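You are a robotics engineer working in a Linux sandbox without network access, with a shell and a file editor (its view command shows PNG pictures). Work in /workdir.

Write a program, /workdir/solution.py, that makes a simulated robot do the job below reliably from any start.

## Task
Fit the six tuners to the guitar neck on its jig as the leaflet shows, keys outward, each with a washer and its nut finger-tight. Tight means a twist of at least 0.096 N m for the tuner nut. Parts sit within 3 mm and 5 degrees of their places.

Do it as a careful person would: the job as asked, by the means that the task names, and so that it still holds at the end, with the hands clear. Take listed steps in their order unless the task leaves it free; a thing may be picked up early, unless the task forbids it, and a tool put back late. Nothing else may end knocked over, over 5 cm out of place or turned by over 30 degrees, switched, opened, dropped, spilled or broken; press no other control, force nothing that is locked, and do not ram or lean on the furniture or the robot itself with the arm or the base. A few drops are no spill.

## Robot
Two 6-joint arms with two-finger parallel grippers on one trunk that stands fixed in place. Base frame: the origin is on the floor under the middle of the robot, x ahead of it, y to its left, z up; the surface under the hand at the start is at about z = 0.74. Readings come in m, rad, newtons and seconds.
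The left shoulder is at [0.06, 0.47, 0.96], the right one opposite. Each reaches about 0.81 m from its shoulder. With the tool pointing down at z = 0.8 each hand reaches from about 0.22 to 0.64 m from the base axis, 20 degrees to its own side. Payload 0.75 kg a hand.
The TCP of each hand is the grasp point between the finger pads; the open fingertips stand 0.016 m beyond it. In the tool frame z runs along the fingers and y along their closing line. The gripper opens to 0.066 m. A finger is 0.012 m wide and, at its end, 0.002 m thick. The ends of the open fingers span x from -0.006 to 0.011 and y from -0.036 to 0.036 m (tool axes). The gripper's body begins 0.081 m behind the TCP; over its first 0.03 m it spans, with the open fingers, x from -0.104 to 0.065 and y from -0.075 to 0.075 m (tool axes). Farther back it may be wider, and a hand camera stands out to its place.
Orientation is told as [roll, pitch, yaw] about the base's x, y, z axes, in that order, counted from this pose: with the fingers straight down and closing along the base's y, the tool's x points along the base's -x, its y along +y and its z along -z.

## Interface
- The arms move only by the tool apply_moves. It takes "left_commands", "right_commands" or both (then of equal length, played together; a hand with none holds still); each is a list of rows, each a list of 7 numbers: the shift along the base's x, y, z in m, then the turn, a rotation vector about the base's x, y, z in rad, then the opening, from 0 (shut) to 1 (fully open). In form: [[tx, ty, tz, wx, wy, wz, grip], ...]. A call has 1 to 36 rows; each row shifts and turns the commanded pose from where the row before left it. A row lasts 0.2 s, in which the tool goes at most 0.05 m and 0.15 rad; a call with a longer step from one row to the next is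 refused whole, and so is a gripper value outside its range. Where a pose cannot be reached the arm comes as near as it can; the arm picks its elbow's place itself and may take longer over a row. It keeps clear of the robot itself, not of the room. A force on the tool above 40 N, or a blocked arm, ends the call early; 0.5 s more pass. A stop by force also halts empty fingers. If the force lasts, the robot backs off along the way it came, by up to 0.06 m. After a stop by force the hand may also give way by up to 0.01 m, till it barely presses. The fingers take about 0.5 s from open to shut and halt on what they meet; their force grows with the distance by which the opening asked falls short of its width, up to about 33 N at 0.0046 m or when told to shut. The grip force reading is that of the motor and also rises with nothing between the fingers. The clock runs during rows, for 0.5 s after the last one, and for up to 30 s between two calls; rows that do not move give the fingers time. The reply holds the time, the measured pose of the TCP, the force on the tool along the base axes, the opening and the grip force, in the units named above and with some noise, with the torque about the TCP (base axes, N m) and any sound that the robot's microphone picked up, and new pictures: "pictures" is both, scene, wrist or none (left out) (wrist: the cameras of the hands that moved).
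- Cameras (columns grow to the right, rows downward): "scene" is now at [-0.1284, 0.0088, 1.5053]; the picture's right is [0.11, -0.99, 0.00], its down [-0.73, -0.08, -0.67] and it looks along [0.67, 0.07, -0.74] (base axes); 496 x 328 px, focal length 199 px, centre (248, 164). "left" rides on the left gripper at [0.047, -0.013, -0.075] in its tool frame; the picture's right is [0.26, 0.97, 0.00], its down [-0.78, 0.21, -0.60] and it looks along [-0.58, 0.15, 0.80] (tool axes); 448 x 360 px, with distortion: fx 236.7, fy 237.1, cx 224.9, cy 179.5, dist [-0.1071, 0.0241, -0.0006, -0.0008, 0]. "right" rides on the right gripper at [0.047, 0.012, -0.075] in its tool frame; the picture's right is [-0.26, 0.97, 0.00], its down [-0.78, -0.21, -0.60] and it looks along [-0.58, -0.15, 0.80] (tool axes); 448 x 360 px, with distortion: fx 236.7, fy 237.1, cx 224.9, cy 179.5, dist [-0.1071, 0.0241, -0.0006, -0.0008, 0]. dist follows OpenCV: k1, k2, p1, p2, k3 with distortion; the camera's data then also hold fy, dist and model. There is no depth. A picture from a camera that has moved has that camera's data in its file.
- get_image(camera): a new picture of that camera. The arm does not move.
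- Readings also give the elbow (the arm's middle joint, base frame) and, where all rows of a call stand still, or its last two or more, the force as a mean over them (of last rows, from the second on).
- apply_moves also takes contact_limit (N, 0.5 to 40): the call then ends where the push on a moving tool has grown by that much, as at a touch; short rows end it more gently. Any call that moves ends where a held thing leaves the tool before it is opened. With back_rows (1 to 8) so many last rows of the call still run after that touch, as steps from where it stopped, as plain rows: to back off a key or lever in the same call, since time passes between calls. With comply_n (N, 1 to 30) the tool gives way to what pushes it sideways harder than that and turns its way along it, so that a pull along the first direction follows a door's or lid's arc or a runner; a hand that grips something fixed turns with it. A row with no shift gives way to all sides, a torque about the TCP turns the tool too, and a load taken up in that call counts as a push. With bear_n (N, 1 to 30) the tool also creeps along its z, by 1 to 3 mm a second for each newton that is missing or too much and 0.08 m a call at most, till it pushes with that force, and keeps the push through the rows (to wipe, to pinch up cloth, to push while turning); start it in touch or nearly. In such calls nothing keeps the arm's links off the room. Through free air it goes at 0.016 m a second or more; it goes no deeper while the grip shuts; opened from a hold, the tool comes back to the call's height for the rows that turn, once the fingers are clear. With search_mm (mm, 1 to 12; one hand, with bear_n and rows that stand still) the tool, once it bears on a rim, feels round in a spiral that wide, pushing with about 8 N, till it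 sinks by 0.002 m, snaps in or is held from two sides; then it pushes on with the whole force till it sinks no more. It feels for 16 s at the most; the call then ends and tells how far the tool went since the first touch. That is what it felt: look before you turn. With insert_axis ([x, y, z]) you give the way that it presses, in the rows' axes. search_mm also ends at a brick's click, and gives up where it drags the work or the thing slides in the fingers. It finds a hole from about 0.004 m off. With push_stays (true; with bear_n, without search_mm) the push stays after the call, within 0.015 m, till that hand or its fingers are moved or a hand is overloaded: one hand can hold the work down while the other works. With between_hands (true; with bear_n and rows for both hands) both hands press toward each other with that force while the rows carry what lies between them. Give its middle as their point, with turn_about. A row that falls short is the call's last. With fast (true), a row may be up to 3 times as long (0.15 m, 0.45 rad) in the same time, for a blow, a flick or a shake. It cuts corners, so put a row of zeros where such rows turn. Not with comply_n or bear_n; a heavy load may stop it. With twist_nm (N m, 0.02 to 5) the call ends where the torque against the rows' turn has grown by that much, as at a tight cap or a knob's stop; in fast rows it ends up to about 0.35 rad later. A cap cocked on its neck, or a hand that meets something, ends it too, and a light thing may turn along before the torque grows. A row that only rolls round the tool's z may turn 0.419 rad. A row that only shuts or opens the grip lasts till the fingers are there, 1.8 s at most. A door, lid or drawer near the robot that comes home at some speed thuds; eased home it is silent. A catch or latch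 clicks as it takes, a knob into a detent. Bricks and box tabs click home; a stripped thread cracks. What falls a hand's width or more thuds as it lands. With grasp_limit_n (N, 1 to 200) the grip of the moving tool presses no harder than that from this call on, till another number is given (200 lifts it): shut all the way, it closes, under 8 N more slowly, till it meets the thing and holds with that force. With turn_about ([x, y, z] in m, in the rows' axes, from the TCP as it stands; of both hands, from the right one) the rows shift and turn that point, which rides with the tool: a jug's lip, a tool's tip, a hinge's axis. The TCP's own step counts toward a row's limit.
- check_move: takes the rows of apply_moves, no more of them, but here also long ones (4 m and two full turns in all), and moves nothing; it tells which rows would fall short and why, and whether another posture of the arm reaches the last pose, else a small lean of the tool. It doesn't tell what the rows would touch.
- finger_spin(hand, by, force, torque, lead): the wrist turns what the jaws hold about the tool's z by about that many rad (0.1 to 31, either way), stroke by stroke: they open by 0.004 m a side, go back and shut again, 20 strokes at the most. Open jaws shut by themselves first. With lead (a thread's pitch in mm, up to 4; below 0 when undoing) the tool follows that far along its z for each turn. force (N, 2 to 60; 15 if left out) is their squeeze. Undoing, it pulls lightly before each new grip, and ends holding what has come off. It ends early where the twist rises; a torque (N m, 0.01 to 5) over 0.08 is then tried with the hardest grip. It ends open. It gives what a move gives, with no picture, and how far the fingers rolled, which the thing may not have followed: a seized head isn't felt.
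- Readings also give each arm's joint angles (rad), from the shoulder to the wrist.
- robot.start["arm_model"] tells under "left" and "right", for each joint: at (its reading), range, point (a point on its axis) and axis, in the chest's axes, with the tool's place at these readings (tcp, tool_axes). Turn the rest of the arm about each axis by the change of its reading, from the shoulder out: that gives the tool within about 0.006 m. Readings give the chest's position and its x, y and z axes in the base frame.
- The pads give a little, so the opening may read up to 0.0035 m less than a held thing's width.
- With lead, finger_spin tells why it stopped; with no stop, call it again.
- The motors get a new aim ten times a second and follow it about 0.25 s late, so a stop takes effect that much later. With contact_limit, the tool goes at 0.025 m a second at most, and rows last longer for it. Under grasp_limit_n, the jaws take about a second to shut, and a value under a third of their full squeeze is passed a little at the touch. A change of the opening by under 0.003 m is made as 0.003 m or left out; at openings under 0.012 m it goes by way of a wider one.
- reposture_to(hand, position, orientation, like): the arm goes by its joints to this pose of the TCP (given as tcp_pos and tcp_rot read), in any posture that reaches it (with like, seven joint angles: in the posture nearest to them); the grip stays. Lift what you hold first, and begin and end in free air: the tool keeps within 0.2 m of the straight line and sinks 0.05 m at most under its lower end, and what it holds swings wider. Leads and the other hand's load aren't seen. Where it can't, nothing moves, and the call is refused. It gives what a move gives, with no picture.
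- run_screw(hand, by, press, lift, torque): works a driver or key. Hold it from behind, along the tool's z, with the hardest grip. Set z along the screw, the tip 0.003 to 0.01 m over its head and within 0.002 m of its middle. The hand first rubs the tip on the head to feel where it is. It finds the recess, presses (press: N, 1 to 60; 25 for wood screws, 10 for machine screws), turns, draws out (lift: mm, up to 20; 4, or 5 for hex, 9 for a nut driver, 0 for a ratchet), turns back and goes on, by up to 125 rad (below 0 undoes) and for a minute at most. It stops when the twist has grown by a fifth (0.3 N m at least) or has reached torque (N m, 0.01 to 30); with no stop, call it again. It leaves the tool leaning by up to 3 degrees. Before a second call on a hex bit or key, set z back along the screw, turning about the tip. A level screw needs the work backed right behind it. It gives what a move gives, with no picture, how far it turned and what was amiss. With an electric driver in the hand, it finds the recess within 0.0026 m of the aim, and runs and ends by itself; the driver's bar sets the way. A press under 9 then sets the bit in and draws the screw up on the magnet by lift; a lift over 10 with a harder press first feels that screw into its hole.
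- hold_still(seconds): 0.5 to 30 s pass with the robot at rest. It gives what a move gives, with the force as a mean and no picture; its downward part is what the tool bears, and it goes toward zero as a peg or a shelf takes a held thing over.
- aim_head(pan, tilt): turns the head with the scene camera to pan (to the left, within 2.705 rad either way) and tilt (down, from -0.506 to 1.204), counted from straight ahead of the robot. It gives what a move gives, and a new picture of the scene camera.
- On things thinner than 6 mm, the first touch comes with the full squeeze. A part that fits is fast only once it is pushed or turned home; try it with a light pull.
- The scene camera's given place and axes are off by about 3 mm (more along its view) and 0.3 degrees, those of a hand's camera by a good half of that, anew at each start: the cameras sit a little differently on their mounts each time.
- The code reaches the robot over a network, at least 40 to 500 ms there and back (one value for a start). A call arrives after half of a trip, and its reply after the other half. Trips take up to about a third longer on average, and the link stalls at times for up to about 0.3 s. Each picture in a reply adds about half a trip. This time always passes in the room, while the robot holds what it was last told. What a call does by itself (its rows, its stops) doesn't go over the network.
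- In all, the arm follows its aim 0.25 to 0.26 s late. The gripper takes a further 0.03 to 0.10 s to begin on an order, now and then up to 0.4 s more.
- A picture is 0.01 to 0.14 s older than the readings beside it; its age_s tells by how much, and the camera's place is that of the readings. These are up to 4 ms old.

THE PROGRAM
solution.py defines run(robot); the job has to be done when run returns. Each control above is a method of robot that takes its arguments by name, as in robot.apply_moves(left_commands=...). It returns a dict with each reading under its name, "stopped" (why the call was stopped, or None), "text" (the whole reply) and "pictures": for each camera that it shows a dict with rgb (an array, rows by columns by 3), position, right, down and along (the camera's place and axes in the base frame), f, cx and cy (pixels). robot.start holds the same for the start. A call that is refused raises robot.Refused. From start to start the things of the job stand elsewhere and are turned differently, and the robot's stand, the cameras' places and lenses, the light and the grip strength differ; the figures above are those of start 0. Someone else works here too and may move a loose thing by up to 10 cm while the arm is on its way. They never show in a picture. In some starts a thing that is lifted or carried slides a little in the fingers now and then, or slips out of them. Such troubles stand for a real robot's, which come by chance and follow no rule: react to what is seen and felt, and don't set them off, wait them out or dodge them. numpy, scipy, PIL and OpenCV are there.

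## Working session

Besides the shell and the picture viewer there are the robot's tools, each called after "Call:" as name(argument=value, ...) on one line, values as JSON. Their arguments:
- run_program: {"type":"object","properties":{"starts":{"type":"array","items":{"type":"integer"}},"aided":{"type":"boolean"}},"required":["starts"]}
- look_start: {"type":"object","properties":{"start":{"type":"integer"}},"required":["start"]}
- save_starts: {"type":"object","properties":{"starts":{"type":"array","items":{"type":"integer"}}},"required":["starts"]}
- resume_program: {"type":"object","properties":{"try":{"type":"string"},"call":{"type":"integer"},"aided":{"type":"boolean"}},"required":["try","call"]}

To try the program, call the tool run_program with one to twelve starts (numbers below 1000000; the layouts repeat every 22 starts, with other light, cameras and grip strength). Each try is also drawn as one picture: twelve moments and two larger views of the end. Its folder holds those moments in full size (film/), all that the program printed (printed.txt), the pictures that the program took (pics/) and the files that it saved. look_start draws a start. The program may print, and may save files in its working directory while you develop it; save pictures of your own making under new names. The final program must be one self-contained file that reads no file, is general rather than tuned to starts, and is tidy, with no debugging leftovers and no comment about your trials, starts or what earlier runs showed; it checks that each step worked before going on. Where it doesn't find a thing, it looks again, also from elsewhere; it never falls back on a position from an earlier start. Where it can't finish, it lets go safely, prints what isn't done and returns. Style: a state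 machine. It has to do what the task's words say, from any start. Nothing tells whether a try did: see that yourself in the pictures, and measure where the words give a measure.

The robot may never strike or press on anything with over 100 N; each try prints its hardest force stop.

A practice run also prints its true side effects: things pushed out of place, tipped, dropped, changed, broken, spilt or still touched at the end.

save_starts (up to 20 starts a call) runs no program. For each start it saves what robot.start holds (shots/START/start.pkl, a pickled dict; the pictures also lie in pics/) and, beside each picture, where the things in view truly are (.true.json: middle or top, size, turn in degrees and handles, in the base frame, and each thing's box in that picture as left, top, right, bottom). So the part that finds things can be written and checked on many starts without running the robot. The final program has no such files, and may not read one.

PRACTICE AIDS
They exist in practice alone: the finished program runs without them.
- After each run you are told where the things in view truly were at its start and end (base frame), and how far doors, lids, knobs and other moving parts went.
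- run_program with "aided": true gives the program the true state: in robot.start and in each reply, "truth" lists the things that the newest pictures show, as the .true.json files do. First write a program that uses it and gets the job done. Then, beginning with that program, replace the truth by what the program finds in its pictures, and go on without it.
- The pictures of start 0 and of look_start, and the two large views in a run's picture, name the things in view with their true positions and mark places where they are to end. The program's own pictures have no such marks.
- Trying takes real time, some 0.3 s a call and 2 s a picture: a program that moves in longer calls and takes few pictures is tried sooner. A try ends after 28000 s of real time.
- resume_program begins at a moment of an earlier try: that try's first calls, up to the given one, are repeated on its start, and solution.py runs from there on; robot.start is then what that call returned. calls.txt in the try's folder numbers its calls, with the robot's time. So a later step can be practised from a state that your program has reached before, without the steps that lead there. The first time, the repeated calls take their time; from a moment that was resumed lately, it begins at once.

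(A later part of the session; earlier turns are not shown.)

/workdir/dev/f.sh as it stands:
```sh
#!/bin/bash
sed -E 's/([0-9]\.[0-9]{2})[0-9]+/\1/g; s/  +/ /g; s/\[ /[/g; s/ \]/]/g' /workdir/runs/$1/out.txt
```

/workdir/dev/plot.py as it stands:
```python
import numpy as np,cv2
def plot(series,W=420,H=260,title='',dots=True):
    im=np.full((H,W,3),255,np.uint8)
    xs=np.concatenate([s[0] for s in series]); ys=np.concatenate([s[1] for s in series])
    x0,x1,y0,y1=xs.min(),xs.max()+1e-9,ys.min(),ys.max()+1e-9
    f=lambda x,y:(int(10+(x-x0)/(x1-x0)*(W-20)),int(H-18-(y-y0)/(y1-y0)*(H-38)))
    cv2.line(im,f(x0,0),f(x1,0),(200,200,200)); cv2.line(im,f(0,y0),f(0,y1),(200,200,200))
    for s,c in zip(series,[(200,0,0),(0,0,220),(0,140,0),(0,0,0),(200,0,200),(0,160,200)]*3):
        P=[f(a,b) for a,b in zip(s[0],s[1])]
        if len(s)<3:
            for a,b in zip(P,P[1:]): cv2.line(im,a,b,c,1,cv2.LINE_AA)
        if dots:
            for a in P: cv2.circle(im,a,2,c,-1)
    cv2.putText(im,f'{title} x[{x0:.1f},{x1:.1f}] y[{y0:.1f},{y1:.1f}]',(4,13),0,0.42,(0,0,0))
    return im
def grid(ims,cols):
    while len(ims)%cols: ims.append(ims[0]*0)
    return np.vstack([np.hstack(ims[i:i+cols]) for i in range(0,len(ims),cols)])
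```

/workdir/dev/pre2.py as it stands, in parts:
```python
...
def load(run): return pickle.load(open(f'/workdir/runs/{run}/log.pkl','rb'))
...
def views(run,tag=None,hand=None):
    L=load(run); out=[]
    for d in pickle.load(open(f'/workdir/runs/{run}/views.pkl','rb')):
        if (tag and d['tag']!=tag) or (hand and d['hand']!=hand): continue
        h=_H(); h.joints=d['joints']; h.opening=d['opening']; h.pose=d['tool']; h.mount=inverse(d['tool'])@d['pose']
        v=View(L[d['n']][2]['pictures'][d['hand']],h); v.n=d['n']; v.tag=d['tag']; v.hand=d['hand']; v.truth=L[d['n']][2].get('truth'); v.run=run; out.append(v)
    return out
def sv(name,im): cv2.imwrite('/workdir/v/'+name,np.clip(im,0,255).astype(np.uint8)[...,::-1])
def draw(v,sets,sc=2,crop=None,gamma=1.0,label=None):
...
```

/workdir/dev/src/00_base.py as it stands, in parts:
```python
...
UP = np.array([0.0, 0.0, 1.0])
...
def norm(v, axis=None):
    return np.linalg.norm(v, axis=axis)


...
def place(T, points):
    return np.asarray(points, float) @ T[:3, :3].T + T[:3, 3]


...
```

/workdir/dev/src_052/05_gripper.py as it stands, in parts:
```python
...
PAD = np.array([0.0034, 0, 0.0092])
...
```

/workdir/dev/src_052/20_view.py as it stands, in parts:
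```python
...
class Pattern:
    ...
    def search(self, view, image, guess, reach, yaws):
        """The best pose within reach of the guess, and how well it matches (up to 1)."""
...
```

```bash
cd /workdir/dev && N=4 python3 rep.py 53 53; grep -h "Not finished" ../runs/053*/out.txt
```

```text
#### 053_start0 last: finish [652] | pickT 9 seat 8 down 3 neck 1 1 ring 8 chkW 5 plans 0 chkN 0 strokes 0
   check_washer [544] | !! TROUBLE Trouble a washer is not down on the headstock 546
   choose_ring [608] | !! TROUBLE Trouble no washer is left on the board 608
   choose_ring [612] | !! TROUBLE Trouble no washer is left on the board 612
   choose_ring [616] | !! TROUBLE Trouble no washer is left on the board 616 ...+9
#### 053_start11 last: finish [1379] | pickT 10 seat 10 down 4 neck 1 1 ring 12 chkW 6 plans 6 chkN 28 strokes 80
#### 053_start13 last: finish [907] | pickT 13 seat 12 down 7 neck 1 1 ring 6 chkW 6 plans 0 chkN 0 strokes 0
   check_washer [660] | !! TROUBLE Trouble a washer is not down on the headstock 662
   check_washer [805] | !! TROUBLE Trouble a washer is not down on the headstock 807
   choose_ring [867] | !! TROUBLE Trouble no washer is left on the board 867
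   choose_ring [871] | !! TROUBLE Trouble no washer is left on the board 871 ...+9
#### 053_start14 last: finish [883] | pickT 7 seat 7 down 1 neck 0 0 ring 0 chkW 0 plans 0 chkN 0 strokes 0
   seat_tuner [49] |  [50] apply_moves stopped: stopped in row 6 (left hand): the held thing left the tool; the commanded pose is now the measured one
   seat_tuner [49] | !! TROUBLE Lost a part slipped out of the fingers 50
   search_tuners [300] | !! TROUBLE Trouble no more tuners were found 344
   search_tuners [348] | !! TROUBLE Trouble no more tuners were found 393 ...+10
#### 053_start16 last: finish [715] | pickT 12 seat 11 down 6 neck 1 1 ring 6 chkW 4 plans 0 chkN 0 strokes 0
   place_ring [521] |  [522] apply_moves stopped: stopped in row 26 (right hand): the held thing left the tool; the commanded pose is now the measured
   place_ring [521] |  [522] ['heard: thud', 'stopped in row 26 (right hand): the held thing left the tool; the commanded pose is now the measured one
   place_ring [521] | !! TROUBLE Lost a part slipped out of the fingers 522
   check_washer [561] | !! TROUBLE Trouble a washer is not down on the headstock 563 ...+12
#### 053_start17 last: finish [583] | pickT 8 seat 6 down 1 neck 1 1 ring 6 chkW 6 plans 0 chkN 0 strokes 0
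   pick_tuner [68] | tuner not at its place
   check_washer [386] | !! TROUBLE Trouble a washer is not down on the headstock 388
   check_washer [425] | !! TROUBLE Trouble a washer is not down on the headstock 427
   check_washer [469] | !! TROUBLE Trouble a washer is not down on the headstock 471 ...+10
#### 053_start18 last: finish [763] | pickT 12 seat 11 down 6 neck 1 1 ring 6 chkW 6 plans 0 chkN 0 strokes 0
   check_washer [656] | !! TROUBLE Trouble a washer is not down on the headstock 658
   check_washer [690] | !! TROUBLE Trouble a washer is not down on the headstock 692
   choose_ring [723] | !! TROUBLE Trouble no washer is left on the board 723
   choose_ring [727] | !! TROUBLE Trouble no washer is left on the board 727 ...+9
#### 053_start19 last: finish [602] | pickT 7 seat 6 down 1 neck 1 1 ring 6 chkW 5 plans 0 chkN 0 strokes 0
   place_ring [364] |  [377] apply_moves stopped: stopped in row 1 (right hand): the held thing left the tool; the commanded pose is now the measured 
   place_ring [364] | !! TROUBLE Lost a part slipped out of the fingers 377
   choose_ring [558] | !! TROUBLE Trouble no washer is left on the board 558
   choose_ring [562] | !! TROUBLE Trouble no washer is left on the board 562 ...+10
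#### 053_start2 last: finish [455] | pickT 8 seat 7 down 2 neck 1 1 ring 1 chkW 0 plans 0 chkN 0 strokes 0
   plan_ring [371] | !! TROUBLE Trouble no hand can bring a washer to its post 371
   plan_ring [378] | !! TROUBLE Trouble no hand can bring a washer to its post 378
   plan_ring [385] | !! TROUBLE Trouble no hand can bring a washer to its post 385
   plan_ring [392] | !! TROUBLE Trouble no hand can bring a washer to its post 392 ...+9
#### 053_start3 last: finish [993] | pickT 11 seat 11 down 5 neck 1 1 ring 8 chkW 5 plans 0 chkN 0 strokes 0
   check_washer [934] | !! TROUBLE Trouble a washer is not down on the headstock 936
   choose_ring [949] | !! TROUBLE Trouble no washer is left on the board 949
   choose_ring [953] | !! TROUBLE Trouble no washer is left on the board 953
   choose_ring [957] | !! TROUBLE Trouble no washer is left on the board 957 ...+9
#### 053_start4 last: finish [591] | pickT 7 seat 7 down 1 neck 1 1 ring 6 chkW 6 plans 0 chkN 0 strokes 0
   check_washer [541] | !! TROUBLE Trouble a washer is not down on the headstock 543
   choose_ring [547] | !! TROUBLE Trouble no washer is left on the board 547
   choose_ring [551] | !! TROUBLE Trouble no washer is left on the board 551
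   choose_ring [555] | !! TROUBLE Trouble no washer is left on the board 555 ...+9
#### 053_start8 last: finish [1564] | pickT 10 seat 7 down 4 neck 1 1 ring 12 chkW 6 plans 6 chkN 42 strokes 94
   turn_nut [876] |  [877] apply_moves stopped: stopped in row 25 (left hand): the held thing left the tool; the commanded pose is now the measured on
   turn_nut [1023] |  [1024] apply_moves stopped: stopped in row 15 (left hand): the held thing left the tool; the commanded pose is now the measured 
   turn_nut [1051] |  [1052] apply_moves stopped: stopped in row 8 (left hand): the held thing left the tool; the commanded pose is now the measured o
   turn_nut [1067] |  [1068] apply_moves stopped: stopped in row 7 (left hand): the held thing left the tool; the commanded pose is now the measured o
Not finished: no washer is left on the board, and recover was tried too often
Not finished: no washer is left on the board, and recover was tried too often
Not finished: no more tuners were found, and recover was tried too often
Not finished: no washer is left on the board, and recover was tried too often
Not finished: no washer is left on the board, and recover was tried too often
Not finished: no washer is left on the board, and recover was tried too often
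Not finished: no washer is left on the board, and recover was tried too often
Not finished: no hand can bring a washer to its post, and recover was tried too often
Not finished: no washer is left on the board, and recover was tried too often
Not finished: no washer is left on the board, and recover was tried too often
```

```bash
cd /workdir/dev && cat > wa.py <<'EOF'
import sys,glob,re
for d in sorted(glob.glob('/workdir/runs/%s*'%sys.argv[1])):
    L=open(d+'/out.txt').read().split('\n'); on=False; rows=[]
    for l in L:
        l=re.sub(r'([0-9]\.[0-9]{1})[0-9]+(?=[\s\]])',r'\1',l) if not l.startswith('washer') else l
        l=re.sub(' +',' ',l).replace('[ ','[').replace(' ]',']')
        if l.startswith('plan washer'): rows.append([' '.join(l.split()[2:4])+' '+' '.join(l.split()[6:8])]); on=True
        elif l.startswith('plan nut'): on=False
        elif on:
            if l.startswith('== pick_ring'): rows[-1].append(l.split()[-1])
            if l.startswith('near'): rows[-1].append('n'+l.split()[2])
            if l.startswith(' shut'): rows[-1].append('S'+l[l.index('['):].replace('op ',''))
            if l.startswith('in hand'): rows[-1].append('H'+' '.join(l.split()[3:]))
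            if l.startswith('washer'): rows[-1].append('W'+l.split()[2]+' '+' '.join(re.findall(r'0\.7\d+\], [\d.]+',l)))
            if l.startswith('!!') and 'left on' not in l: rows[-1].append('!!'+l.split()[2][0])
    print('##',d.split('/')[-1])
    for r in rows:
        if len(sys.argv)>2 or any(x.startswith('!!') for x in r) or not r[-1].startswith('W'): print('  ',' '.join(r)[:260])
EOF
python3 wa.py 053
```

```text
## 053_start0
   4 right lean 22.0 [523] n0.8 S[0.4 0.4 0.2] 17.4 [1] H0.9 [-0.0 -0.1 0.1] [0.1 0.1 0.0] H0.9 [-0.0 -0.0 0.1] [0.1 0.2 -0.1] W0.49 0.783], 33 !!T
   4 right lean 22.0 [553] n0.2
   3 right lean 12.0 [602] n0.3
   3 right lean 12.0 [606] n0.2
## 053_start11
## 053_start13
   0 right lean -45.0 [615] n0.3 S[0.7 0.0 1.1] 16.4 [1] H0.4 [1.6 1.3 1.8] [-6.1 -1.9 0.0] H0.4 [0.2 -1.1 2.1] [-1.1 -0.3 0.] W0.3 0.783], 32 !!T
   4 right lean 29.9 [773] n0.4 S[0.4 0.4 -0.5] 17.4 [0] H0.7 [-1.6 -0.0 -0.7] [0.2 0.2 -0.0] H0.7 [0.0 -0.1 0.2] [0.2 0.2 -0.0] W0.54 0.779], 0 !!T
## 053_start14
## 053_start16
   0 right lean 29.9 [496] n0.6 S[0.1 -0.8 0.6] 17.0 [2] !!L
   0 right lean 29.9 [529] n0.6 S[0.0 -0.5 0.3] 17.3 [2] H1.0 [-0.2 -0.1 0.1] [0.0 0.1 -0.0] H0.9 [-0.0 0.0 0.1] [0.1 0.1 -0.0] W0.51 0.783], 28 !!T
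   0 right lean 29.9 [570] n0.6 S[-0.1 0.8 -1.8] 17.0 [0] !!L
## 053_start17
   1 right lean -12.0 [356] n0.6 S[-0.6 -0.9 0.2] 17.4 [0] H1.0 [-0.4 -0.2 0.1] [-1.1 0.3 0.0] H0.9 [-0.0 0.0 0.1] [-0.5 0.0 0.0] W0.38 0.783], 34 !!T
   1 right lean -12.0 [395] n0.6 S[0.4 -0.2 -0.0] 17.4 [2] H0.9 [-0.3 -0.3 0.2] [-0.6 0.2 0.0] H0.7 [0.0 0.0 0.0] [-0.0 0.0 -0.] W0.33 0.783], 25 0.784], 26 !!T
   1 right lean -12.0 [434] n0.6 S[-1.6 -0.0 -1.4] 17.4 [0] H0.8 [-1.3 -0.2 0.2] [-0.6 0.1 0.0] H0.7 [0.0 -0.0 -0.0] [-0.2 -0.0 0.] W0.2 0.785], 25 0.783], 25 0.784], 25 !!T
## 053_start18
   4 right lean 0.0 [632] n0.4 S[-2.3 -0.1 0.6] 17.1 [0] H0.7 [-1.3 -0.1 0.2] [0.1 -0.7 0.0] H0.7 [-0.1 -0.0 0.2] [0.1 -0.6 0.0] W0.5 0.782], 26 !!T
   4 right lean 12.0 [665] n0.3 S[1.7 0. 0.1] 17.1 [0] H0.6 [-0.5 0.0 0.0] [0.4 0.0 -0.0] H0.5 [-0.0 0.1 0.1] [0.4 -0.0 -0.0] W0.54 0.784], 25 0.782], 25 !!T
## 053_start19
   0 right lean 29.9 [337] n0.6 S[-0.2 0.5 0.8] 16.2 [15] H1.0 [1.4 -0.3 0.3] [0.5 0.1 -0.0] H0.9 [0.1 -0.0 -0.2] [0.3 0.1 -0.1] !!L
## 053_start2
   0 left lean -36.0 [365] n0.4 !!T !!T !!T !!T !!T !!T !!T !!T !!T !!T !!T !!T !!T
## 053_start3
   3 right lean -12.0 [743] n0.8 S[-1.5 0.0 -1.9] 14.5 [55] S[-0.8 0.3 -0.4] 14.5 [55] S[0.4 -0.5 0.1] 13.8 [56]
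   3 right lean -12.0 [862] n0.6 S[-2.7 0.5 -3.4] 14.9 [5] S[-1.0 -0.2 0.3] 16.7 [3] H0.7 [0.5 -0.0 -0.0] [-0.8 0.2 0.0] H0.8 [-0.1 -0.0 0.2] [-0.8 0.0 0.0] W0.3 0.783], 32 !!T
   3 right lean -12.0 [943] n0.2
   3 right lean -12.0 [947] n0.2
## 053_start4
   5 right lean -12.0 [514] n0.6 S[-0.6 0.7 0.5] 17.3 [2] H0.8 [-0.5 -0.3 0.3] [0.6 0.6 -0.1] H0.9 [0.0 0. 0.0] [0.4 0.3 -0.1] W0.55 0.779], 0 !!T
## 053_start8
```

```bash
cd /workdir/dev && for s in 8 11; do ./f.sh 053_start$s | grep -E "^strokes|^nut|turned|^top" | awk '/^strokes/{printf "\n%s\n",$0} /^nut/{printf " N(%s %s)",$3,$6} /^top/{if ($NF>14.2||$NF<13) printf " g%s",$NF} /turned/{match($0,/op [0-9.]+/); printf " %s/%s%s%s",$2,substr($0,RSTART+3,RLENGTH-3),($0~/RESIST/?"R":""),($0~/trial/?"t":"")}'; done
```

```text
strokes left lean 0.0 from 170.0 span 249.99 cost 0.37
 N(0.96 40.44]) 249/13.3 240/13.3 240/13.3 240/13.3 240/13.3 240/13.3 240/13.3 241/13.3 240/13.3 179/13.7R N(0.8 36.09]) 5/13.3R N(0.8 35.12]) 4/13.3R N(0.72 34.11]) 4/13.7Rt N(0.73 34.])
strokes left lean 0.0 from 185.0 span 249.99 cost 0.32
 N(0.89 41.47]) 195/13.3 240/13.3 240/13.3 240/13.3 240/13.3 240/13.3 240/13.3 240/13.3 239/13.3 66/13.3R N(0.83 34.96]) 5/13.3Rt N(0.77 36.05]) 181/0.0R N(0.8 34.37]) 4/13.3Rt N(0.8 34.59])
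strokes left lean 0.0 from 155.0 span 309.99 cost 0.50
 N(0.89 40.47]) 275/13.3 299/13.3 300/13.3 300/13.3 300/13.3 300/13.3 299/13.3 120/13.7R N(0.76 33.82]) 8/13.7Rt N(0.75 35.2]) g17.1 N(0.83 35.62]) 3/13.3R N(0.81 35.05]) 6/13.7Rt N(0.77 36.59]) 108/0.0R N(0.68 34.7]) 13/14.1Rt N(0.7 36.26]) g14.4 2/14.1R N(0.73 36.03]) 51/0.0R N(0.72 34.63]) 13/14.1Rt N(0.68 36.19]) g14.4 43/0.0R N(0.69 33.99]) 4/13.7Rt N(0.74 34.2])
strokes left lean 0.0 from 170.0 span 249.99 cost 0.35
 N(0.88 40.11]) 209/13.3 240/13.3 240/13.3 239/13.3 241/13.3 239/13.3 241/13.3 239/13.3 240/13.3 59/13.7R N(0.79 34.62]) 5/13.7Rt N(0.68 34.51])
strokes left lean -14.99 from 245.00 span 129.99 cost 1.06
 N(0.92 41.83]) 126/13.3 120/13.3 120/13.3 120/13.3 120/13.3 120/13.3 120/13.3 120/13.3 120/13.3 120/12.9 120/13.3 120/13.3 120/13.3 120/13.3 120/13.3 120/13.3 120/13.3 120/13.3 119/14.8R N(0.86 33.96]) 14/14.1Rt N(0.97 34.47])
strokes left lean 0.0 from 150.0 span 309.99 cost 0.42
 N(0.93 39.51]) 290/13.3 300/13.3 300/13.3 300/13.3 300/13.3 300/13.3 299/13.3 119/14.4R N(0.75 35.98]) 7/13.7R N(0.75 35.62]) 5/13.7R N(0.62 35.13]) 8/13.7R N(0.7 34.67]) 5/13.7Rt N(0.7 36.34]) 2/13.7R N(0.74 35.67]) 2/13.7R N(0.75 36.74]) 4/13.7R N(0.75 36.31]) 3/13.7R N(0.77 36.22]) 3/13.7R N(0.7 36.55]) 255/14.4R N(0.81 34.63]) g14.4 5/14.1Rt N(0.81 34.57])
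strokes left lean -14.99 from 245.00 span 129.99 cost 0.76
 N(0.92 41.94]) 75/13.2 120/13.2 120/13.2 120/13.2 120/13.2 120/13.2 121/13.2 120/13.2 119/13.2 120/13.2 120/13.2 120/13.2 120/13.2 120/13.2 120/13.2 120/13.2 120/13.2 120/13.2 120/14.1R N(0.77 35.17]) 14/13.2R N(0.94 34.04]) 14/14.1Rt N(0.86 34.93])
strokes right lean 0.0 from 260.0 span 309.99 cost 0.40
 N(0.75 40.38]) 301/13.2 300/13.2 300/13.2 300/13.2 300/13.2 300/13.2 300/13.2 120/15.0R N(0.56 34.89]) 13/14.4Rt N(0.8 34.53])
strokes right lean 0.0 from 255.0 span 309.99 cost 0.39
 N(0.94 40.48]) 294/13.2 301/13.2 300/13.2 300/13.2 300/13.2 300/13.2 300/13.2 120/15.0R N(0.64 33.9]) 13/14.1Rt N(0.72 34.38])
strokes right lean 0.0 from 270.0 span 249.99 cost 0.35
 N(0.9 40.2]) 239/13.2 240/13.2 240/13.2 240/13.2 240/13.2 240/13.2 240/13.2 240/13.2 240/13.2 60/15.0R N(0.77 35.3]) 4/13.5R N(0.82 35.65]) 75/13.2R N(0.65 34.95]) g17.1 N(0.62 34.72]) 4/13.8Rt N(0.69 34.66])
strokes right lean 0.0 from 275.0 span 249.99 cost 0.34
 N(0.88 40.38]) 214/13.2 240/13.2 240/13.2 240/13.2 240/13.2 240/13.2 241/13.2 240/13.2 240/13.2 59/13.8R N(0.66 34.38]) 13/14.1Rt N(0.68 36.18]) 6/13.5R N(0.88 34.31]) 4/13.5Rt N(0.86 34.26])
strokes right lean 0.0 from 285.0 span 249.99 cost 0.32
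 N(0.96 41.29]) 234/13.2 240/13.2 240/13.2 240/13.2 239/13.2 240/13.2 240/13.2 240/13.2 240/13.2 24/13.2R N(0.95 35.54]) 10/13.2R N(0.82 35.39]) 8/13.5R N(0.88 34.12]) 4/13.5Rt N(0.89 35.33]) 7/13.5R N(0.78 34.27]) 13/14.4Rt N(0.78 34.46])
```

```bash
cd /workdir/dev && cat pre2.py off.py
```

```text
import glob,pickle,sys
exec(''.join(open(_f).read() for _f in sorted(glob.glob('/workdir/dev/src/*.py'))))
trace=print
from plot import plot,grid
np.set_printoptions(suppress=True,linewidth=200,precision=2)
def load(run): return pickle.load(open(f'/workdir/runs/{run}/log.pkl','rb'))
class _H: pass
def views(run,tag=None,hand=None):
    L=load(run); out=[]
    for d in pickle.load(open(f'/workdir/runs/{run}/views.pkl','rb')):
        if (tag and d['tag']!=tag) or (hand and d['hand']!=hand): continue
        h=_H(); h.joints=d['joints']; h.opening=d['opening']; h.pose=d['tool']; h.mount=inverse(d['tool'])@d['pose']
        v=View(L[d['n']][2]['pictures'][d['hand']],h); v.n=d['n']; v.tag=d['tag']; v.hand=d['hand']; v.truth=L[d['n']][2].get('truth'); v.run=run; out.append(v)
    return out
def sv(name,im): cv2.imwrite('/workdir/v/'+name,np.clip(im,0,255).astype(np.uint8)[...,::-1])
def draw(v,sets,sc=2,crop=None,gamma=1.0,label=None):
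    im=cv2.resize((255*(v.rgb/255)**gamma).astype(np.uint8),None,fx=sc,fy=sc,interpolation=cv2.INTER_CUBIC)
    for P,c in zip(sets,[(0,255,0),(0,255,255),(255,0,255),(255,255,0),(60,120,255)]*9):
        if len(P):
            for q in v.project(P): cv2.circle(im,tuple(np.clip(np.round((q+.5)*sc-.5),-9999,9999).astype(int)),1,c,-1)
    if crop is not None:
        c,r=crop; u=np.round((v.project(np.array(c))+.5)*sc).astype(int); r=int(r*sc); im=cv2.copyMakeBorder(im,2*r,2*r,2*r,2*r,0); u=np.clip(u,-r,[448*sc+r,360*sc+r]).astype(int); im=im[u[1]+r:u[1]+3*r,u[0]+r:u[0]+3*r]
    im=np.ascontiguousarray(im[::-1,::-1]); cv2.putText(im,str(label if label is not None else getattr(v,'n','')),(3,14),0,0.5,(255,255,0)); return im
# offline restore of a checkpoint
import glob,pickle,sys
exec(''.join(open(_f).read() for _f in sorted(glob.glob('/workdir/dev/src/*.py')))+open('/workdir/dev/devtail.py').read())
from plot import plot,grid
class _R:
    n=0; log=[]
def job_at(run,n): return restore(_R(),open('/workdir/runs/%s/ck/%d.pkl'%(run,n),'rb').read())
```

```bash
cd /workdir/dev && cat > w1.py <<'EOF'
from pre2 import *
import re
ims=[]
for s in (0,17,13,4,16,18,3,8,11,19):
    run='053_start%d'%s; L=open('/workdir/runs/%s/out.txt'%run).read()
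    for v in views(run,'check_washer'):
        m=re.search(r'== check_washer \[%d\]\nwasher \d+ ([\d.]+) \[.*?\] (.*)'%(v.n-2),L)
        if not m: continue
        t=eval(m.group(2))
        if not t: continue
        if t[0][1]>5 or float(m.group(1))<0.62 or len(ims)%5==0:
            ims.append(draw(v,[],3,(t[0][0],32),0.8,'%d/%d t%d %s'%(s,v.n,t[0][1],m.group(1))))
print(len(ims)); sv('a.png',grid(ims[:18],6))
EOF
python3 w1.py
```

```text
0Traceback (most recent call last):
  File "/workdir/dev/w1.py", line 13, in <module>
    print(len(ims)); sv('a.png',grid(ims[:18],6))
                                ~~~~^^^^^^^^^^^^
  File "/workdir/dev/plot.py", line 18, in grid
    return np.vstack([np.hstack(ims[i:i+cols]) for i in range(0,len(ims),cols)])
           ~~~~~~~~~^^^^^^^^^^^^^^^^^^^^^^^^^^^^^^^^^^^^^^^^^^^^^^^^^^^^^^^^^^^^
    return _nx.concatenate(arrs, 0, dtype=dtype, casting=casting)
           ~~~~~~~~~~~~~~~^^^^^^^^^^^^^^^^^^^^^^^^^^^^^^^^^^^^^^^
ValueError: need at least one array to concatenate
```

View /workdir/v/a.png

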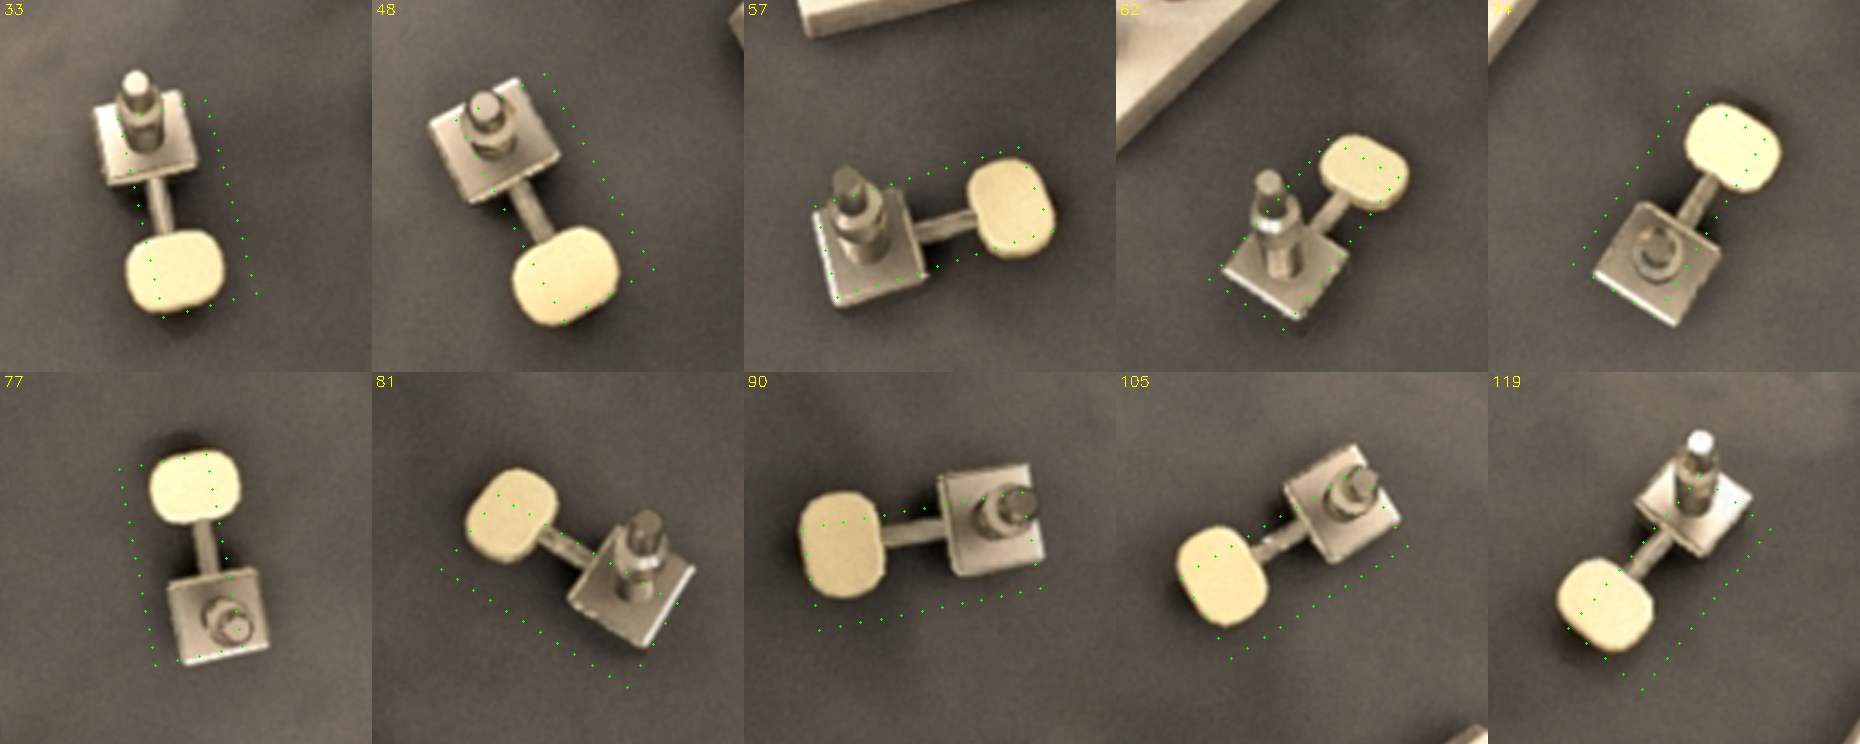

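```bash
cd /workdir/dev && sed -i 's/\\nwasher \\d+/\\n.*\\nwasher \\d+/; s/,3,(t\[0\]\[0\],32)/,4,(t[0][0],30)/' w1.py && python3 w1.py
```

```text
19
```

View /workdir/v/a.png

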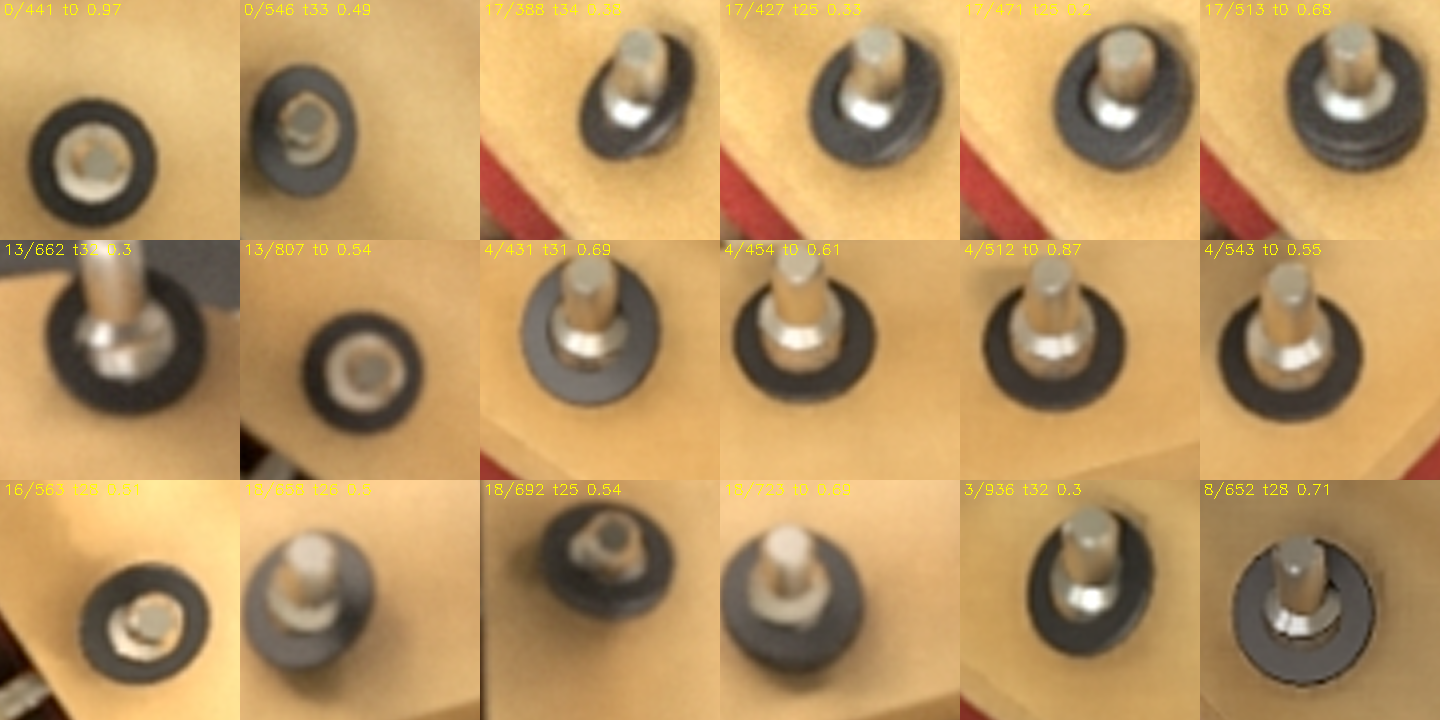

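```bash
cd /workdir/dev && cat lg.py | head -20; python3 - <<'EOF'
from pre2 import *
def show(run,a,b,hand,name):
    L=load(run); print(run)
    for n in range(a,b+1):
        k,args,o=L[n]
        if 'time' not in o: continue
        rows=args.get(hand+'_commands')
        t=[(t['centre'],t.get('tilt')) for t in o.get('truth') or [] if t['name']==name and (abs(t['centre'][2]-0.761)>0.0015 or t.get('tilt',0)>1)]
        print(n,k[:5],len(rows) if rows else '',o[hand+'_tcp_pos'],'op %.1f f %.1f'%(o[hand+'_opening']*1e3,o[hand+'_grasp_force']),t[:3],(o['stopped'] or '')[:20])
show('053_start16',518,530,'right','fibre washer')
show('053_start16',588,600,'right','fibre washer')
show('053_start19',366,384,'right','fibre washer')
EOF
```

```text
from pre2 import *
import sys
run,a,b=sys.argv[1],int(sys.argv[2]),int(sys.argv[3]); hand=sys.argv[4] if len(sys.argv)>4 else 'right'; name=sys.argv[5] if len(sys.argv)>5 else None
L=load(run); base=len(open(f'/workdir/runs/{run}/calls.txt').read().strip().split('\n'))-(len(L)-1)
f=lambda v,d=1:' '.join('%.*f'%(d,x) for x in v)
for i in range(a,b+1):
    if not 0<=i-base<len(L): continue
    n,k,o=L[i-base]
    if 'time' not in o or hand+'_tcp_pos' not in o or n=='get_image': print(i,n); continue
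    rows=k.get(hand+'_commands'); p=np.array(o[hand+'_tcp_pos'])
    print(i,len(rows) if rows else n,f(np.sum(rows,0)[:3]*1e3) if rows else '','| p',f(p*1e3),'r',f(np.array(o[hand+'_tcp_rot'])/DEG),'op %.1f'%(o[hand+'_opening']*1e3),'F',f(o[hand+'_ft_force'],0),'|',*['%s t%s y%s'%(f(np.array(t['centre'])*1e3,0),t['tilt'],t['yaw']) for t in o.get('truth',[]) if name and name==t['name'][-len(name):] and norm(t['centre']-p)<0.04])
053_start16
518 apply 1 [0.6474, -0.2451, 0.7698] op 22.8 f 0.0 [] 
519 apply 1 [0.6477, -0.2453, 0.7693] op 25.9 f 0.0 [] 
520 apply 1 [0.6468, -0.2461, 0.7686] op 17.0 f 8.3 [([0.654, -0.242, 0.761], 2)] 
521 apply 4 [0.6447, -0.2471, 0.7782] op 17.0 f 8.5 [([0.652, -0.244, 0.77], 2)] 
522 apply 36 [0.5757, -0.0994, 0.8439] op 14.4 f 0.0 [([0.621, -0.091, 0.741], 180)] stopped in row 26 (r
523 apply  [0.5757, -0.0994, 0.8439] op 14.4 f 0.1 [([0.621, -0.091, 0.741], 180)] 
524 apply  [0.5757, -0.0994, 0.8438] op 14.4 f 0.1 [([0.621, -0.091, 0.741], 180)] 
525 apply 1 [0.5756, -0.0995, 0.8438] op 30.5 f 0.2 [([0.621, -0.091, 0.741], 180)] 
526 apply 4 [0.5753, -0.0994, 0.8786] op 30.5 f 0.0 [([0.621, -0.091, 0.741], 180)] 
527 apply  [0.575, -0.0991, 0.8791] op 30.5 f 0.0 [([0.621, -0.091, 0.741], 180)] 
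528 apply 15 [0.6321, -0.2869, 0.8708] op 66.0 f 0.1 [([0.621, -0.091, 0.741], 180)] 
530 apply 36 [0.6374, -0.2774, 0.8268] op 30.2 f 0.1 [([0.621, -0.091, 0.741], 180)] 
053_start16
588 apply 4 [0.6025, -0.2139, 0.8689] op 30.0 f 0.0 [([0.625, -0.179, 0.741], 0)] 
589 apply  [0.6028, -0.2139, 0.8698] op 30.0 f 0.0 [([0.625, -0.179, 0.741], 0)] 
590 apply 3 [0.5966, -0.3092, 0.8602] op 66.0 f 0.0 [([0.625, -0.179, 0.741], 0)] 
592 apply 11 [0.6055, -0.2744, 0.7868] op 30.0 f 0.0 [([0.625, -0.179, 0.741], 0), ([0.621, -0.091, 0.741], 180)] 
594 apply 3 [0.6044, -0.2751, 0.7691] op 30.0 f 0.0 [([0.625, -0.179, 0.741], 0)] 
595 apply 1 [0.6076, -0.2704, 0.7722] op 30.0 f 0.0 [([0.625, -0.179, 0.741], 0)] 
596 apply 1 [0.6068, -0.2727, 0.7699] op 30.0 f 0.1 [([0.625, -0.179, 0.741], 0)] 
597 apply 1 [0.6074, -0.2727, 0.7712] op 30.0 f 0.2 [([0.625, -0.179, 0.741], 0)] 
598 apply 1 [0.6067, -0.2721, 0.7708] op 30.0 f 0.0 [([0.625, -0.179, 0.741], 0)] 
599 apply 1 [0.6064, -0.2735, 0.7695] op 30.0 f 0.0 [([0.625, -0.179, 0.741], 0)] 
600 apply 1 [0.6057, -0.2743, 0.7682] op 21.6 f 0.0 [([0.625, -0.179, 0.741], 0)] 
053_start19
366 apply 4 [0.4641, 0.0493, 0.8178] op 16.2 f 4.7 [([0.469, 0.055, 0.81], 17)] 
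367 apply 1 [0.4631, 0.0494, 0.8142] op 16.2 f 5.4 [([0.468, 0.055, 0.806], 17)] 
369 apply 1 [0.4617, 0.0492, 0.8092] op 16.2 f 5.1 [([0.467, 0.055, 0.801], 17)] 
370 apply 1 [0.4633, 0.0492, 0.8099] op 16.2 f 4.8 [([0.468, 0.055, 0.802], 17)] 
371 apply 1 [0.4629, 0.0488, 0.8084] op 16.2 f 4.9 [([0.468, 0.054, 0.8], 17)] 
372 apply 1 [0.4615, 0.0491, 0.8082] op 16.2 f 5.4 [([0.466, 0.055, 0.8], 17)] 
373 apply 1 [0.4613, 0.0498, 0.8068] op 16.2 f 5.2 [([0.466, 0.055, 0.799], 17)] 
374 apply 1 [0.462, 0.0492, 0.8082] op 16.2 f 5.0 [([0.467, 0.055, 0.8], 17)] 
376 apply 1 [0.463, 0.0469, 0.7986] op 14.4 f 0.9 [([0.468, 0.053, 0.789], 37)] 
377 apply 1 [0.4628, 0.0471, 0.7982] op 14.4 f 0.6 [([0.468, 0.053, 0.789], 38)] stopped in row 1 (ri
378 apply  [0.4628, 0.0471, 0.7983] op 14.4 f 0.5 [([0.468, 0.053, 0.789], 38)] 
379 apply  [0.4628, 0.0471, 0.7983] op 14.4 f 0.0 [([0.468, 0.053, 0.789], 38)] 
380 apply 1 [0.4636, 0.0472, 0.7982] op 30.3 f 0.0 [([0.468, 0.054, 0.783], 29)] 
381 apply 4 [0.4624, 0.0471, 0.8337] op 30.3 f 0.1 [([0.468, 0.054, 0.783], 29)] 
382 apply  [0.4625, 0.047, 0.8344] op 30.3 f 0.0 [([0.468, 0.054, 0.783], 29)] 
383 apply 10 [0.518, -0.2085, 0.8625] op 66.0 f 0.0 [([0.468, 0.054, 0.783], 29)] 
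```

```bash
cd /workdir/dev && cat > w2.py <<'EOF'
from pre2 import *
import re
ims=[]
for s in (0,2,3,13,18,16):
    run='053_start%d'%s; L=open('/workdir/runs/%s/out.txt'%run).read()
    for v in views(run,'pick_ring'):
        ms=[m for m in re.finditer(r'== pick_ring \[(\d+)\]\nnear \d+ ([\d.]+)',L) if 0<v.n-int(m.group(1))<6]
        if not ms or float(ms[-1].group(2))>0.45: continue
        c=place(v.tool,PAD)-UP*0.02
        ims.append(draw(v,[],3,(c,50),0.8,'%d/%d %s'%(s,v.n,ms[-1].group(2))))
print(len(ims)); sv('a.png',grid(ims[:12],6))
v=[v for v in views('053_start16','choose_ring')][-1]
w=views('053_start14','search_tuners')
w=[x for x in w if any(t['name']=='tuner' and t['tilt']>30 for t in x.truth or [])]
t=[t for t in w[0].truth if t['name']=='tuner' and t['tilt']>30][0]; print(t)
w=sorted(w,key=lambda x:norm(x.eye-t['centre']))
sv('b.png',grid([draw(v,[],2,([0.62,-0.14,0.741],100),0.8),draw(w[0],[],4,(t['centre'],50),0.8),draw(w[14],[],4,(t['centre'],50),0.8)],3))
EOF
python3 w2.py
```

```text
10
{'name': 'tuner', 'centre': [0.321, 0.015, 0.751], 'size': [0.022, 0.049, 0.043], 'yaw': 28.0, 'tilt': 90, 'foot_top_z': [0.74, 0.762]}
```

View /workdir/v/a.png

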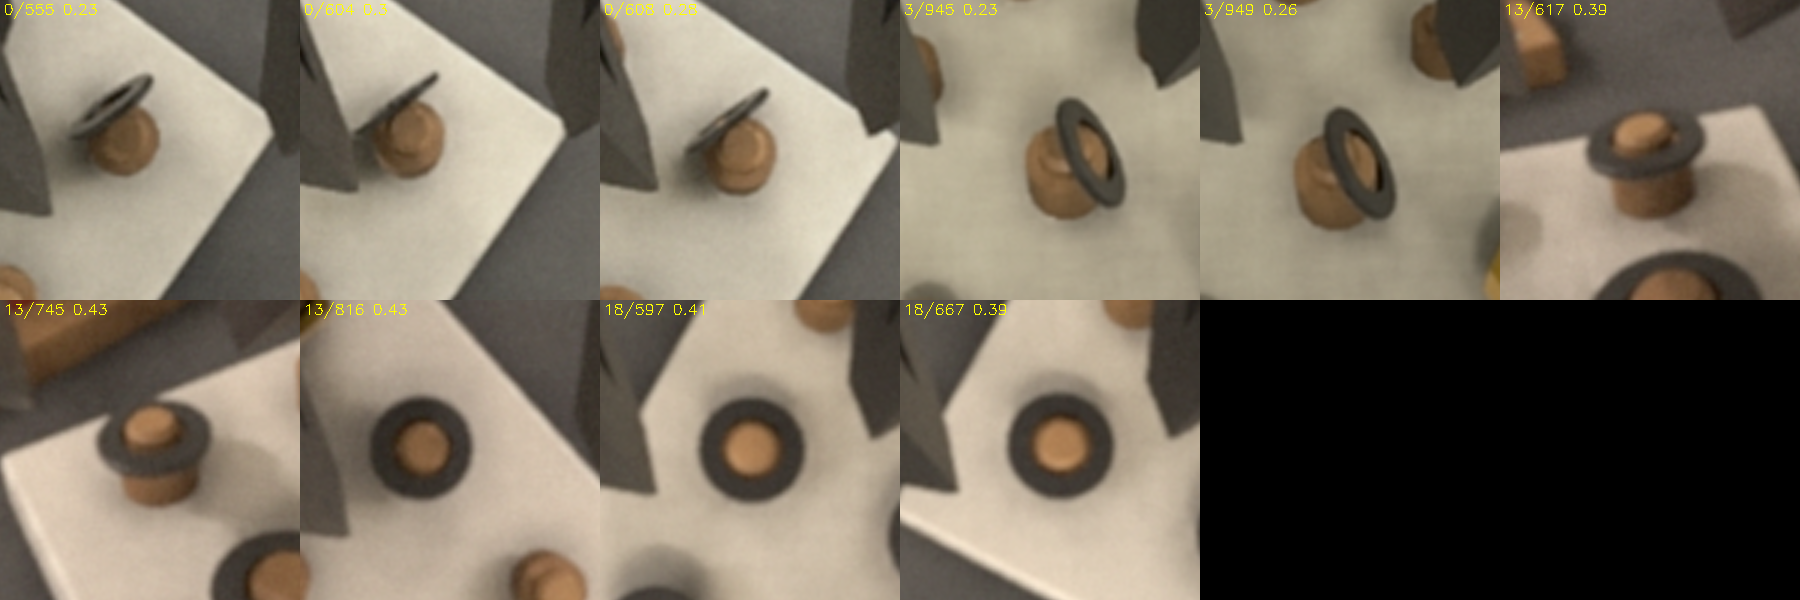

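View /workdir/v/b.png

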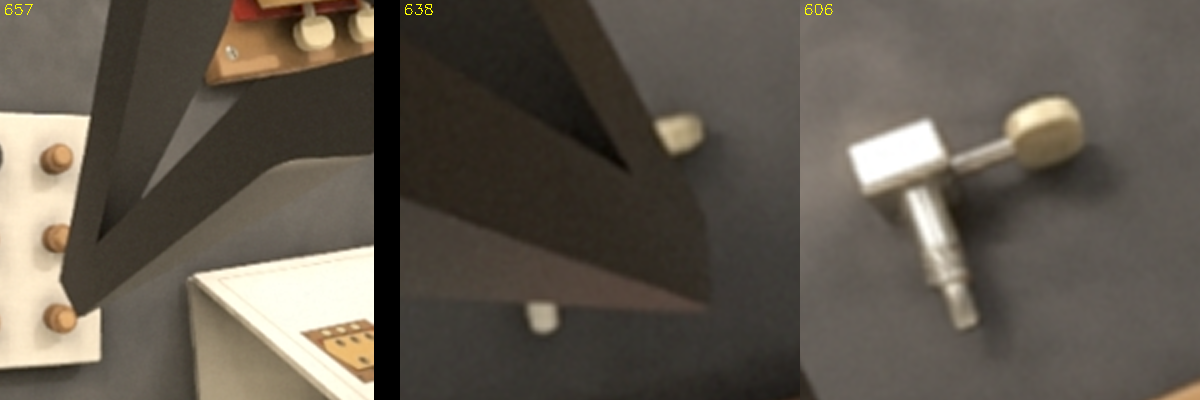

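```bash
cd /workdir/dev && python3 wa.py 053 all | sed -E 's/ H[0-9.]+ \[[^]]*\] \[[^]]*\]//g; s/ lean//; s/right/R/; s/left/L/' | cut -c1-120 | grep -v "^##" | awk '{print}' | head -80
```

```text
   0 R 29.9 [412] n0.6 S[0.0 0.7 -0.4] 16.2 [1] W0.97 0.779], 0
   2 R 22.0 [443] n0.4 S[0.5 -0.4 -0.0] 16.8 [15] W0.77 0.779], 0
   1 R 29.9 [484] n0.6 S[1.3 0.1 -2.6] 16.2 [7] W1.0 0.779], 0
   4 R 22.0 [523] n0.8 S[0.4 0.4 0.2] 17.4 [1] W0.49 0.783], 33 !!T
   4 R 22.0 [553] n0.2
   4 R 22.0 [557] n0.8 S[1.4 -0.0 -0.9] 17.2 [3] W1.0 0.78], 0
   3 R 12.0 [602] n0.3
   3 R 12.0 [606] n0.2
   0 R 12.0 [447] n0.7 S[-0.1 0.3 -0.4] 17.4 [0] W0.82 0.779], 0
   1 R 12.0 [472] n0.7 S[1.2 -0.7 0.9] 17.4 [0] W1.0 0.783], 28
   2 R 12.0 [497] n0.7 S[1.6 -0.5 0.9] 17.4 [0] W1.0 0.779], 0
   4 R 0.0 [528] n0.8 S[-0.3 -0.0 -0.2] 17.4 [0] W1.0 0.779], 0
   3 R 12.0 [561] n0.6 S[0.1 -0.5 0.2] 17.4 [0] W0.95 0.779], 0
   5 R 0.0 [592] n0.7 S[0.1 0.3 0.1] 17.4 [5] W0.97 0.779], 0
   0 R -45.0 [615] n0.3 S[0.7 0.0 1.1] 16.4 [1] W0.3 0.783], 32 !!T
   0 R -45.0 [669] n0.6 S[-0.7 -0.1 -1.1] 16.2 [5] W0.97 0.78], 0 0.779], 0
   2 R -41.0 [710] n0.5 S[-0.2 0.2 -1.4] 16.2 [0] W0.65 0.779], 0
   1 R -36.0 [743] n0.4 S[0. 0.6 -1.3] 16.6 [3] W0.67 0.779], 0
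   4 R 29.9 [773] n0.4 S[0.4 0.4 -0.5] 17.4 [0] W0.54 0.779], 0 !!T
   4 R 29.9 [814] n0.4 S[-1. -1.5 0.3] 16.4 [1] W1.0 0.78], 0
   0 R 29.9 [496] n0.6 S[0.1 -0.8 0.6] 17.0 [2] !!L
   0 R 29.9 [529] n0.6 S[0.0 -0.5 0.3] 17.3 [2] W0.51 0.783], 28 !!T
   0 R 29.9 [570] n0.6 S[-0.1 0.8 -1.8] 17.0 [0] !!L
   0 R 29.9 [591] n0.6 S[-0.7 -2.1 1.2] 17.0 [13] W0.95 0.78], 0 0.779], 0
   2 R 22.0 [622] n0.6 S[1.6 0.4 -1.7] 16.1 [6] W1.0 0.779], 0
   1 R -22.0 [657] n0.7 S[-0.5 0.3 -0.3] 17.3 [0] W0.9 0.779], 0
   0 R 29.9 [317] n0.6 S[0.4 1.5 1.2] 16.4 [1] W0.97 0.779], 0
   1 R -12.0 [356] n0.6 S[-0.6 -0.9 0.2] 17.4 [0] W0.38 0.783], 34 !!T
   1 R -12.0 [395] n0.6 S[0.4 -0.2 -0.0] 17.4 [2] W0.33 0.783], 25 0.784], 26 !!T
   1 R -12.0 [434] n0.6 S[-1.6 -0.0 -1.4] 17.4 [0] W0.2 0.785], 25 0.783], 25 0.784], 25 !!T
   1 R -12.0 [478] n0.6 S[0.2 0.4 0.1] 17.0 [9] W0.68 0.782], 0 0.779], 0 0.784], 0 0.78], 0
   2 R -12.0 [515] n0.7 S[0.6 -0.0 1.2] 17.4 [5] W0.77 0.779], 0
   0 R 12.0 [538] n0.4 S[0.1 -1.1 0.1] 17.5 [0] W0.79 0.779], 0
   1 R 12.0 [564] n0.4 S[1.1 0.3 0.3] 17.1 [0] W0.65 0.779], 0
   2 R 12.0 [595] n0.4 S[-0.1 0.0 -0.4] 17.5 [2] W0.68 0.779], 0
   4 R 0.0 [632] n0.4 S[-2.3 -0.1 0.6] 17.1 [0] W0.5 0.782], 26 !!T
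   4 R 12.0 [665] n0.3 S[1.7 0. 0.1] 17.1 [0] W0.54 0.784], 25 0.782], 25 !!T
   4 R 0.0 [699] n0.4 S[1.7 -0.1 1.2] 17.1 [0] W0.69 0.78], 0 0.782], 0 0.779], 0
   0 R 29.9 [337] n0.6 S[-0.2 0.5 0.8] 16.2 [15] !!L
   0 R 29.9 [384] n0.6 S[-0.1 1.4 0.6] 15.9 [18] W1.0 0.779], 0 0.78], 0
   1 R 22.0 [416] n0.6 S[0.5 1.2 -2.8] 16.2 [5] W0.88 0.779], 0
   2 R 22.0 [451] n0.7 S[1.5 0.0 -0.3] 17.4 [0] W1.0 0.779], 0
   4 R -12.0 [494] n0.7 S[0.4 -0.0 0.5] 17.4 [4] W0.94 0.779], 0
   3 R -12.0 [527] n0.7 S[1.5 -0.2 0.3] 17.4 [3] W0.84 0.779], 0
   0 L -36.0 [365] n0.4 !!T !!T !!T !!T !!T !!T !!T !!T !!T !!T !!T !!T !!T
   0 R 29.9 [524] n0.6 S[0.0 -0.2 0.0] 17.4 [4] W0.85 0.779], 0
   2 R -22.0 [599] n0.6 S[-1.8 0.9 -1.9] 17.2 [7] W0.77 0.779], 0
   1 R -22.0 [638] n0.7 S[0.9 -1.0 1.1] 17.2 [3] W0.8 0.779], 0
   4 R -22.0 [700] n0.6 S[0.1 0.6 0.8] 17.3 [0] W0.81 0.779], 0
   3 R -12.0 [743] n0.8 S[-1.5 0.0 -1.9] 14.5 [55] S[-0.8 0.3 -0.4] 14.5 [55] S[0.4 -0.5 0.1] 13.8 [56]
   3 R -12.0 [862] n0.6 S[-2.7 0.5 -3.4] 14.9 [5] S[-1.0 -0.2 0.3] 16.7 [3] W0.3 0.783], 32 !!T
   3 R -12.0 [943] n0.2
   3 R -12.0 [947] n0.2
   0 R 22.0 [322] n0.6 S[-0.8 0.1 -0.3] 17.4 [2] W0.92 0.779], 0
   2 R -12.0 [363] n0.6 S[-0.9 0.3 -1.1] 17.4 [0] W0.78 0.779], 0
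   1 R -12.0 [399] n0.6 S[-1.1 -0.0 -1.2] 17.0 [10] W0.69 0.783], 31
   4 R -12.0 [433] n0.6 S[1.0 0.5 0.7] 17.3 [0] W0.61 0.779], 0
   3 R -12.0 [456] n0.7 S[-0.0 0.1 0.8] 17.1 [7] W0.87 0.779], 0
   5 R -12.0 [514] n0.6 S[-0.6 0.7 0.5] 17.3 [2] W0.55 0.779], 0 !!T
   0 R -41.0 [418] n0.7 S[-0.0 0.8 0.1] 16.3 [0] W0.7 0.779], 0
   1 R 29.9 [447] n0.6 S[0.6 0.4 -0.4] 16.7 [1] W1.0 0.779], 0
   2 R 29.9 [474] n0.6 S[-0.1 -0.8 -0.8] 16.3 [1] W1.0 0.779], 0
   3 R -22.0 [513] n0.7 S[0.6 -0.7 0.9] 17.5 [1] W0.97 0.779], 0
   4 R 22.0 [565] n0.6 S[0.5 0.4 -0.4] 17.5 [1] W1.0 0.779], 0
   5 R -12.0 [608] n0.8 S[-0.2 -0.1 -0.7] 17.5 [2] W0.71 0.783], 28
```

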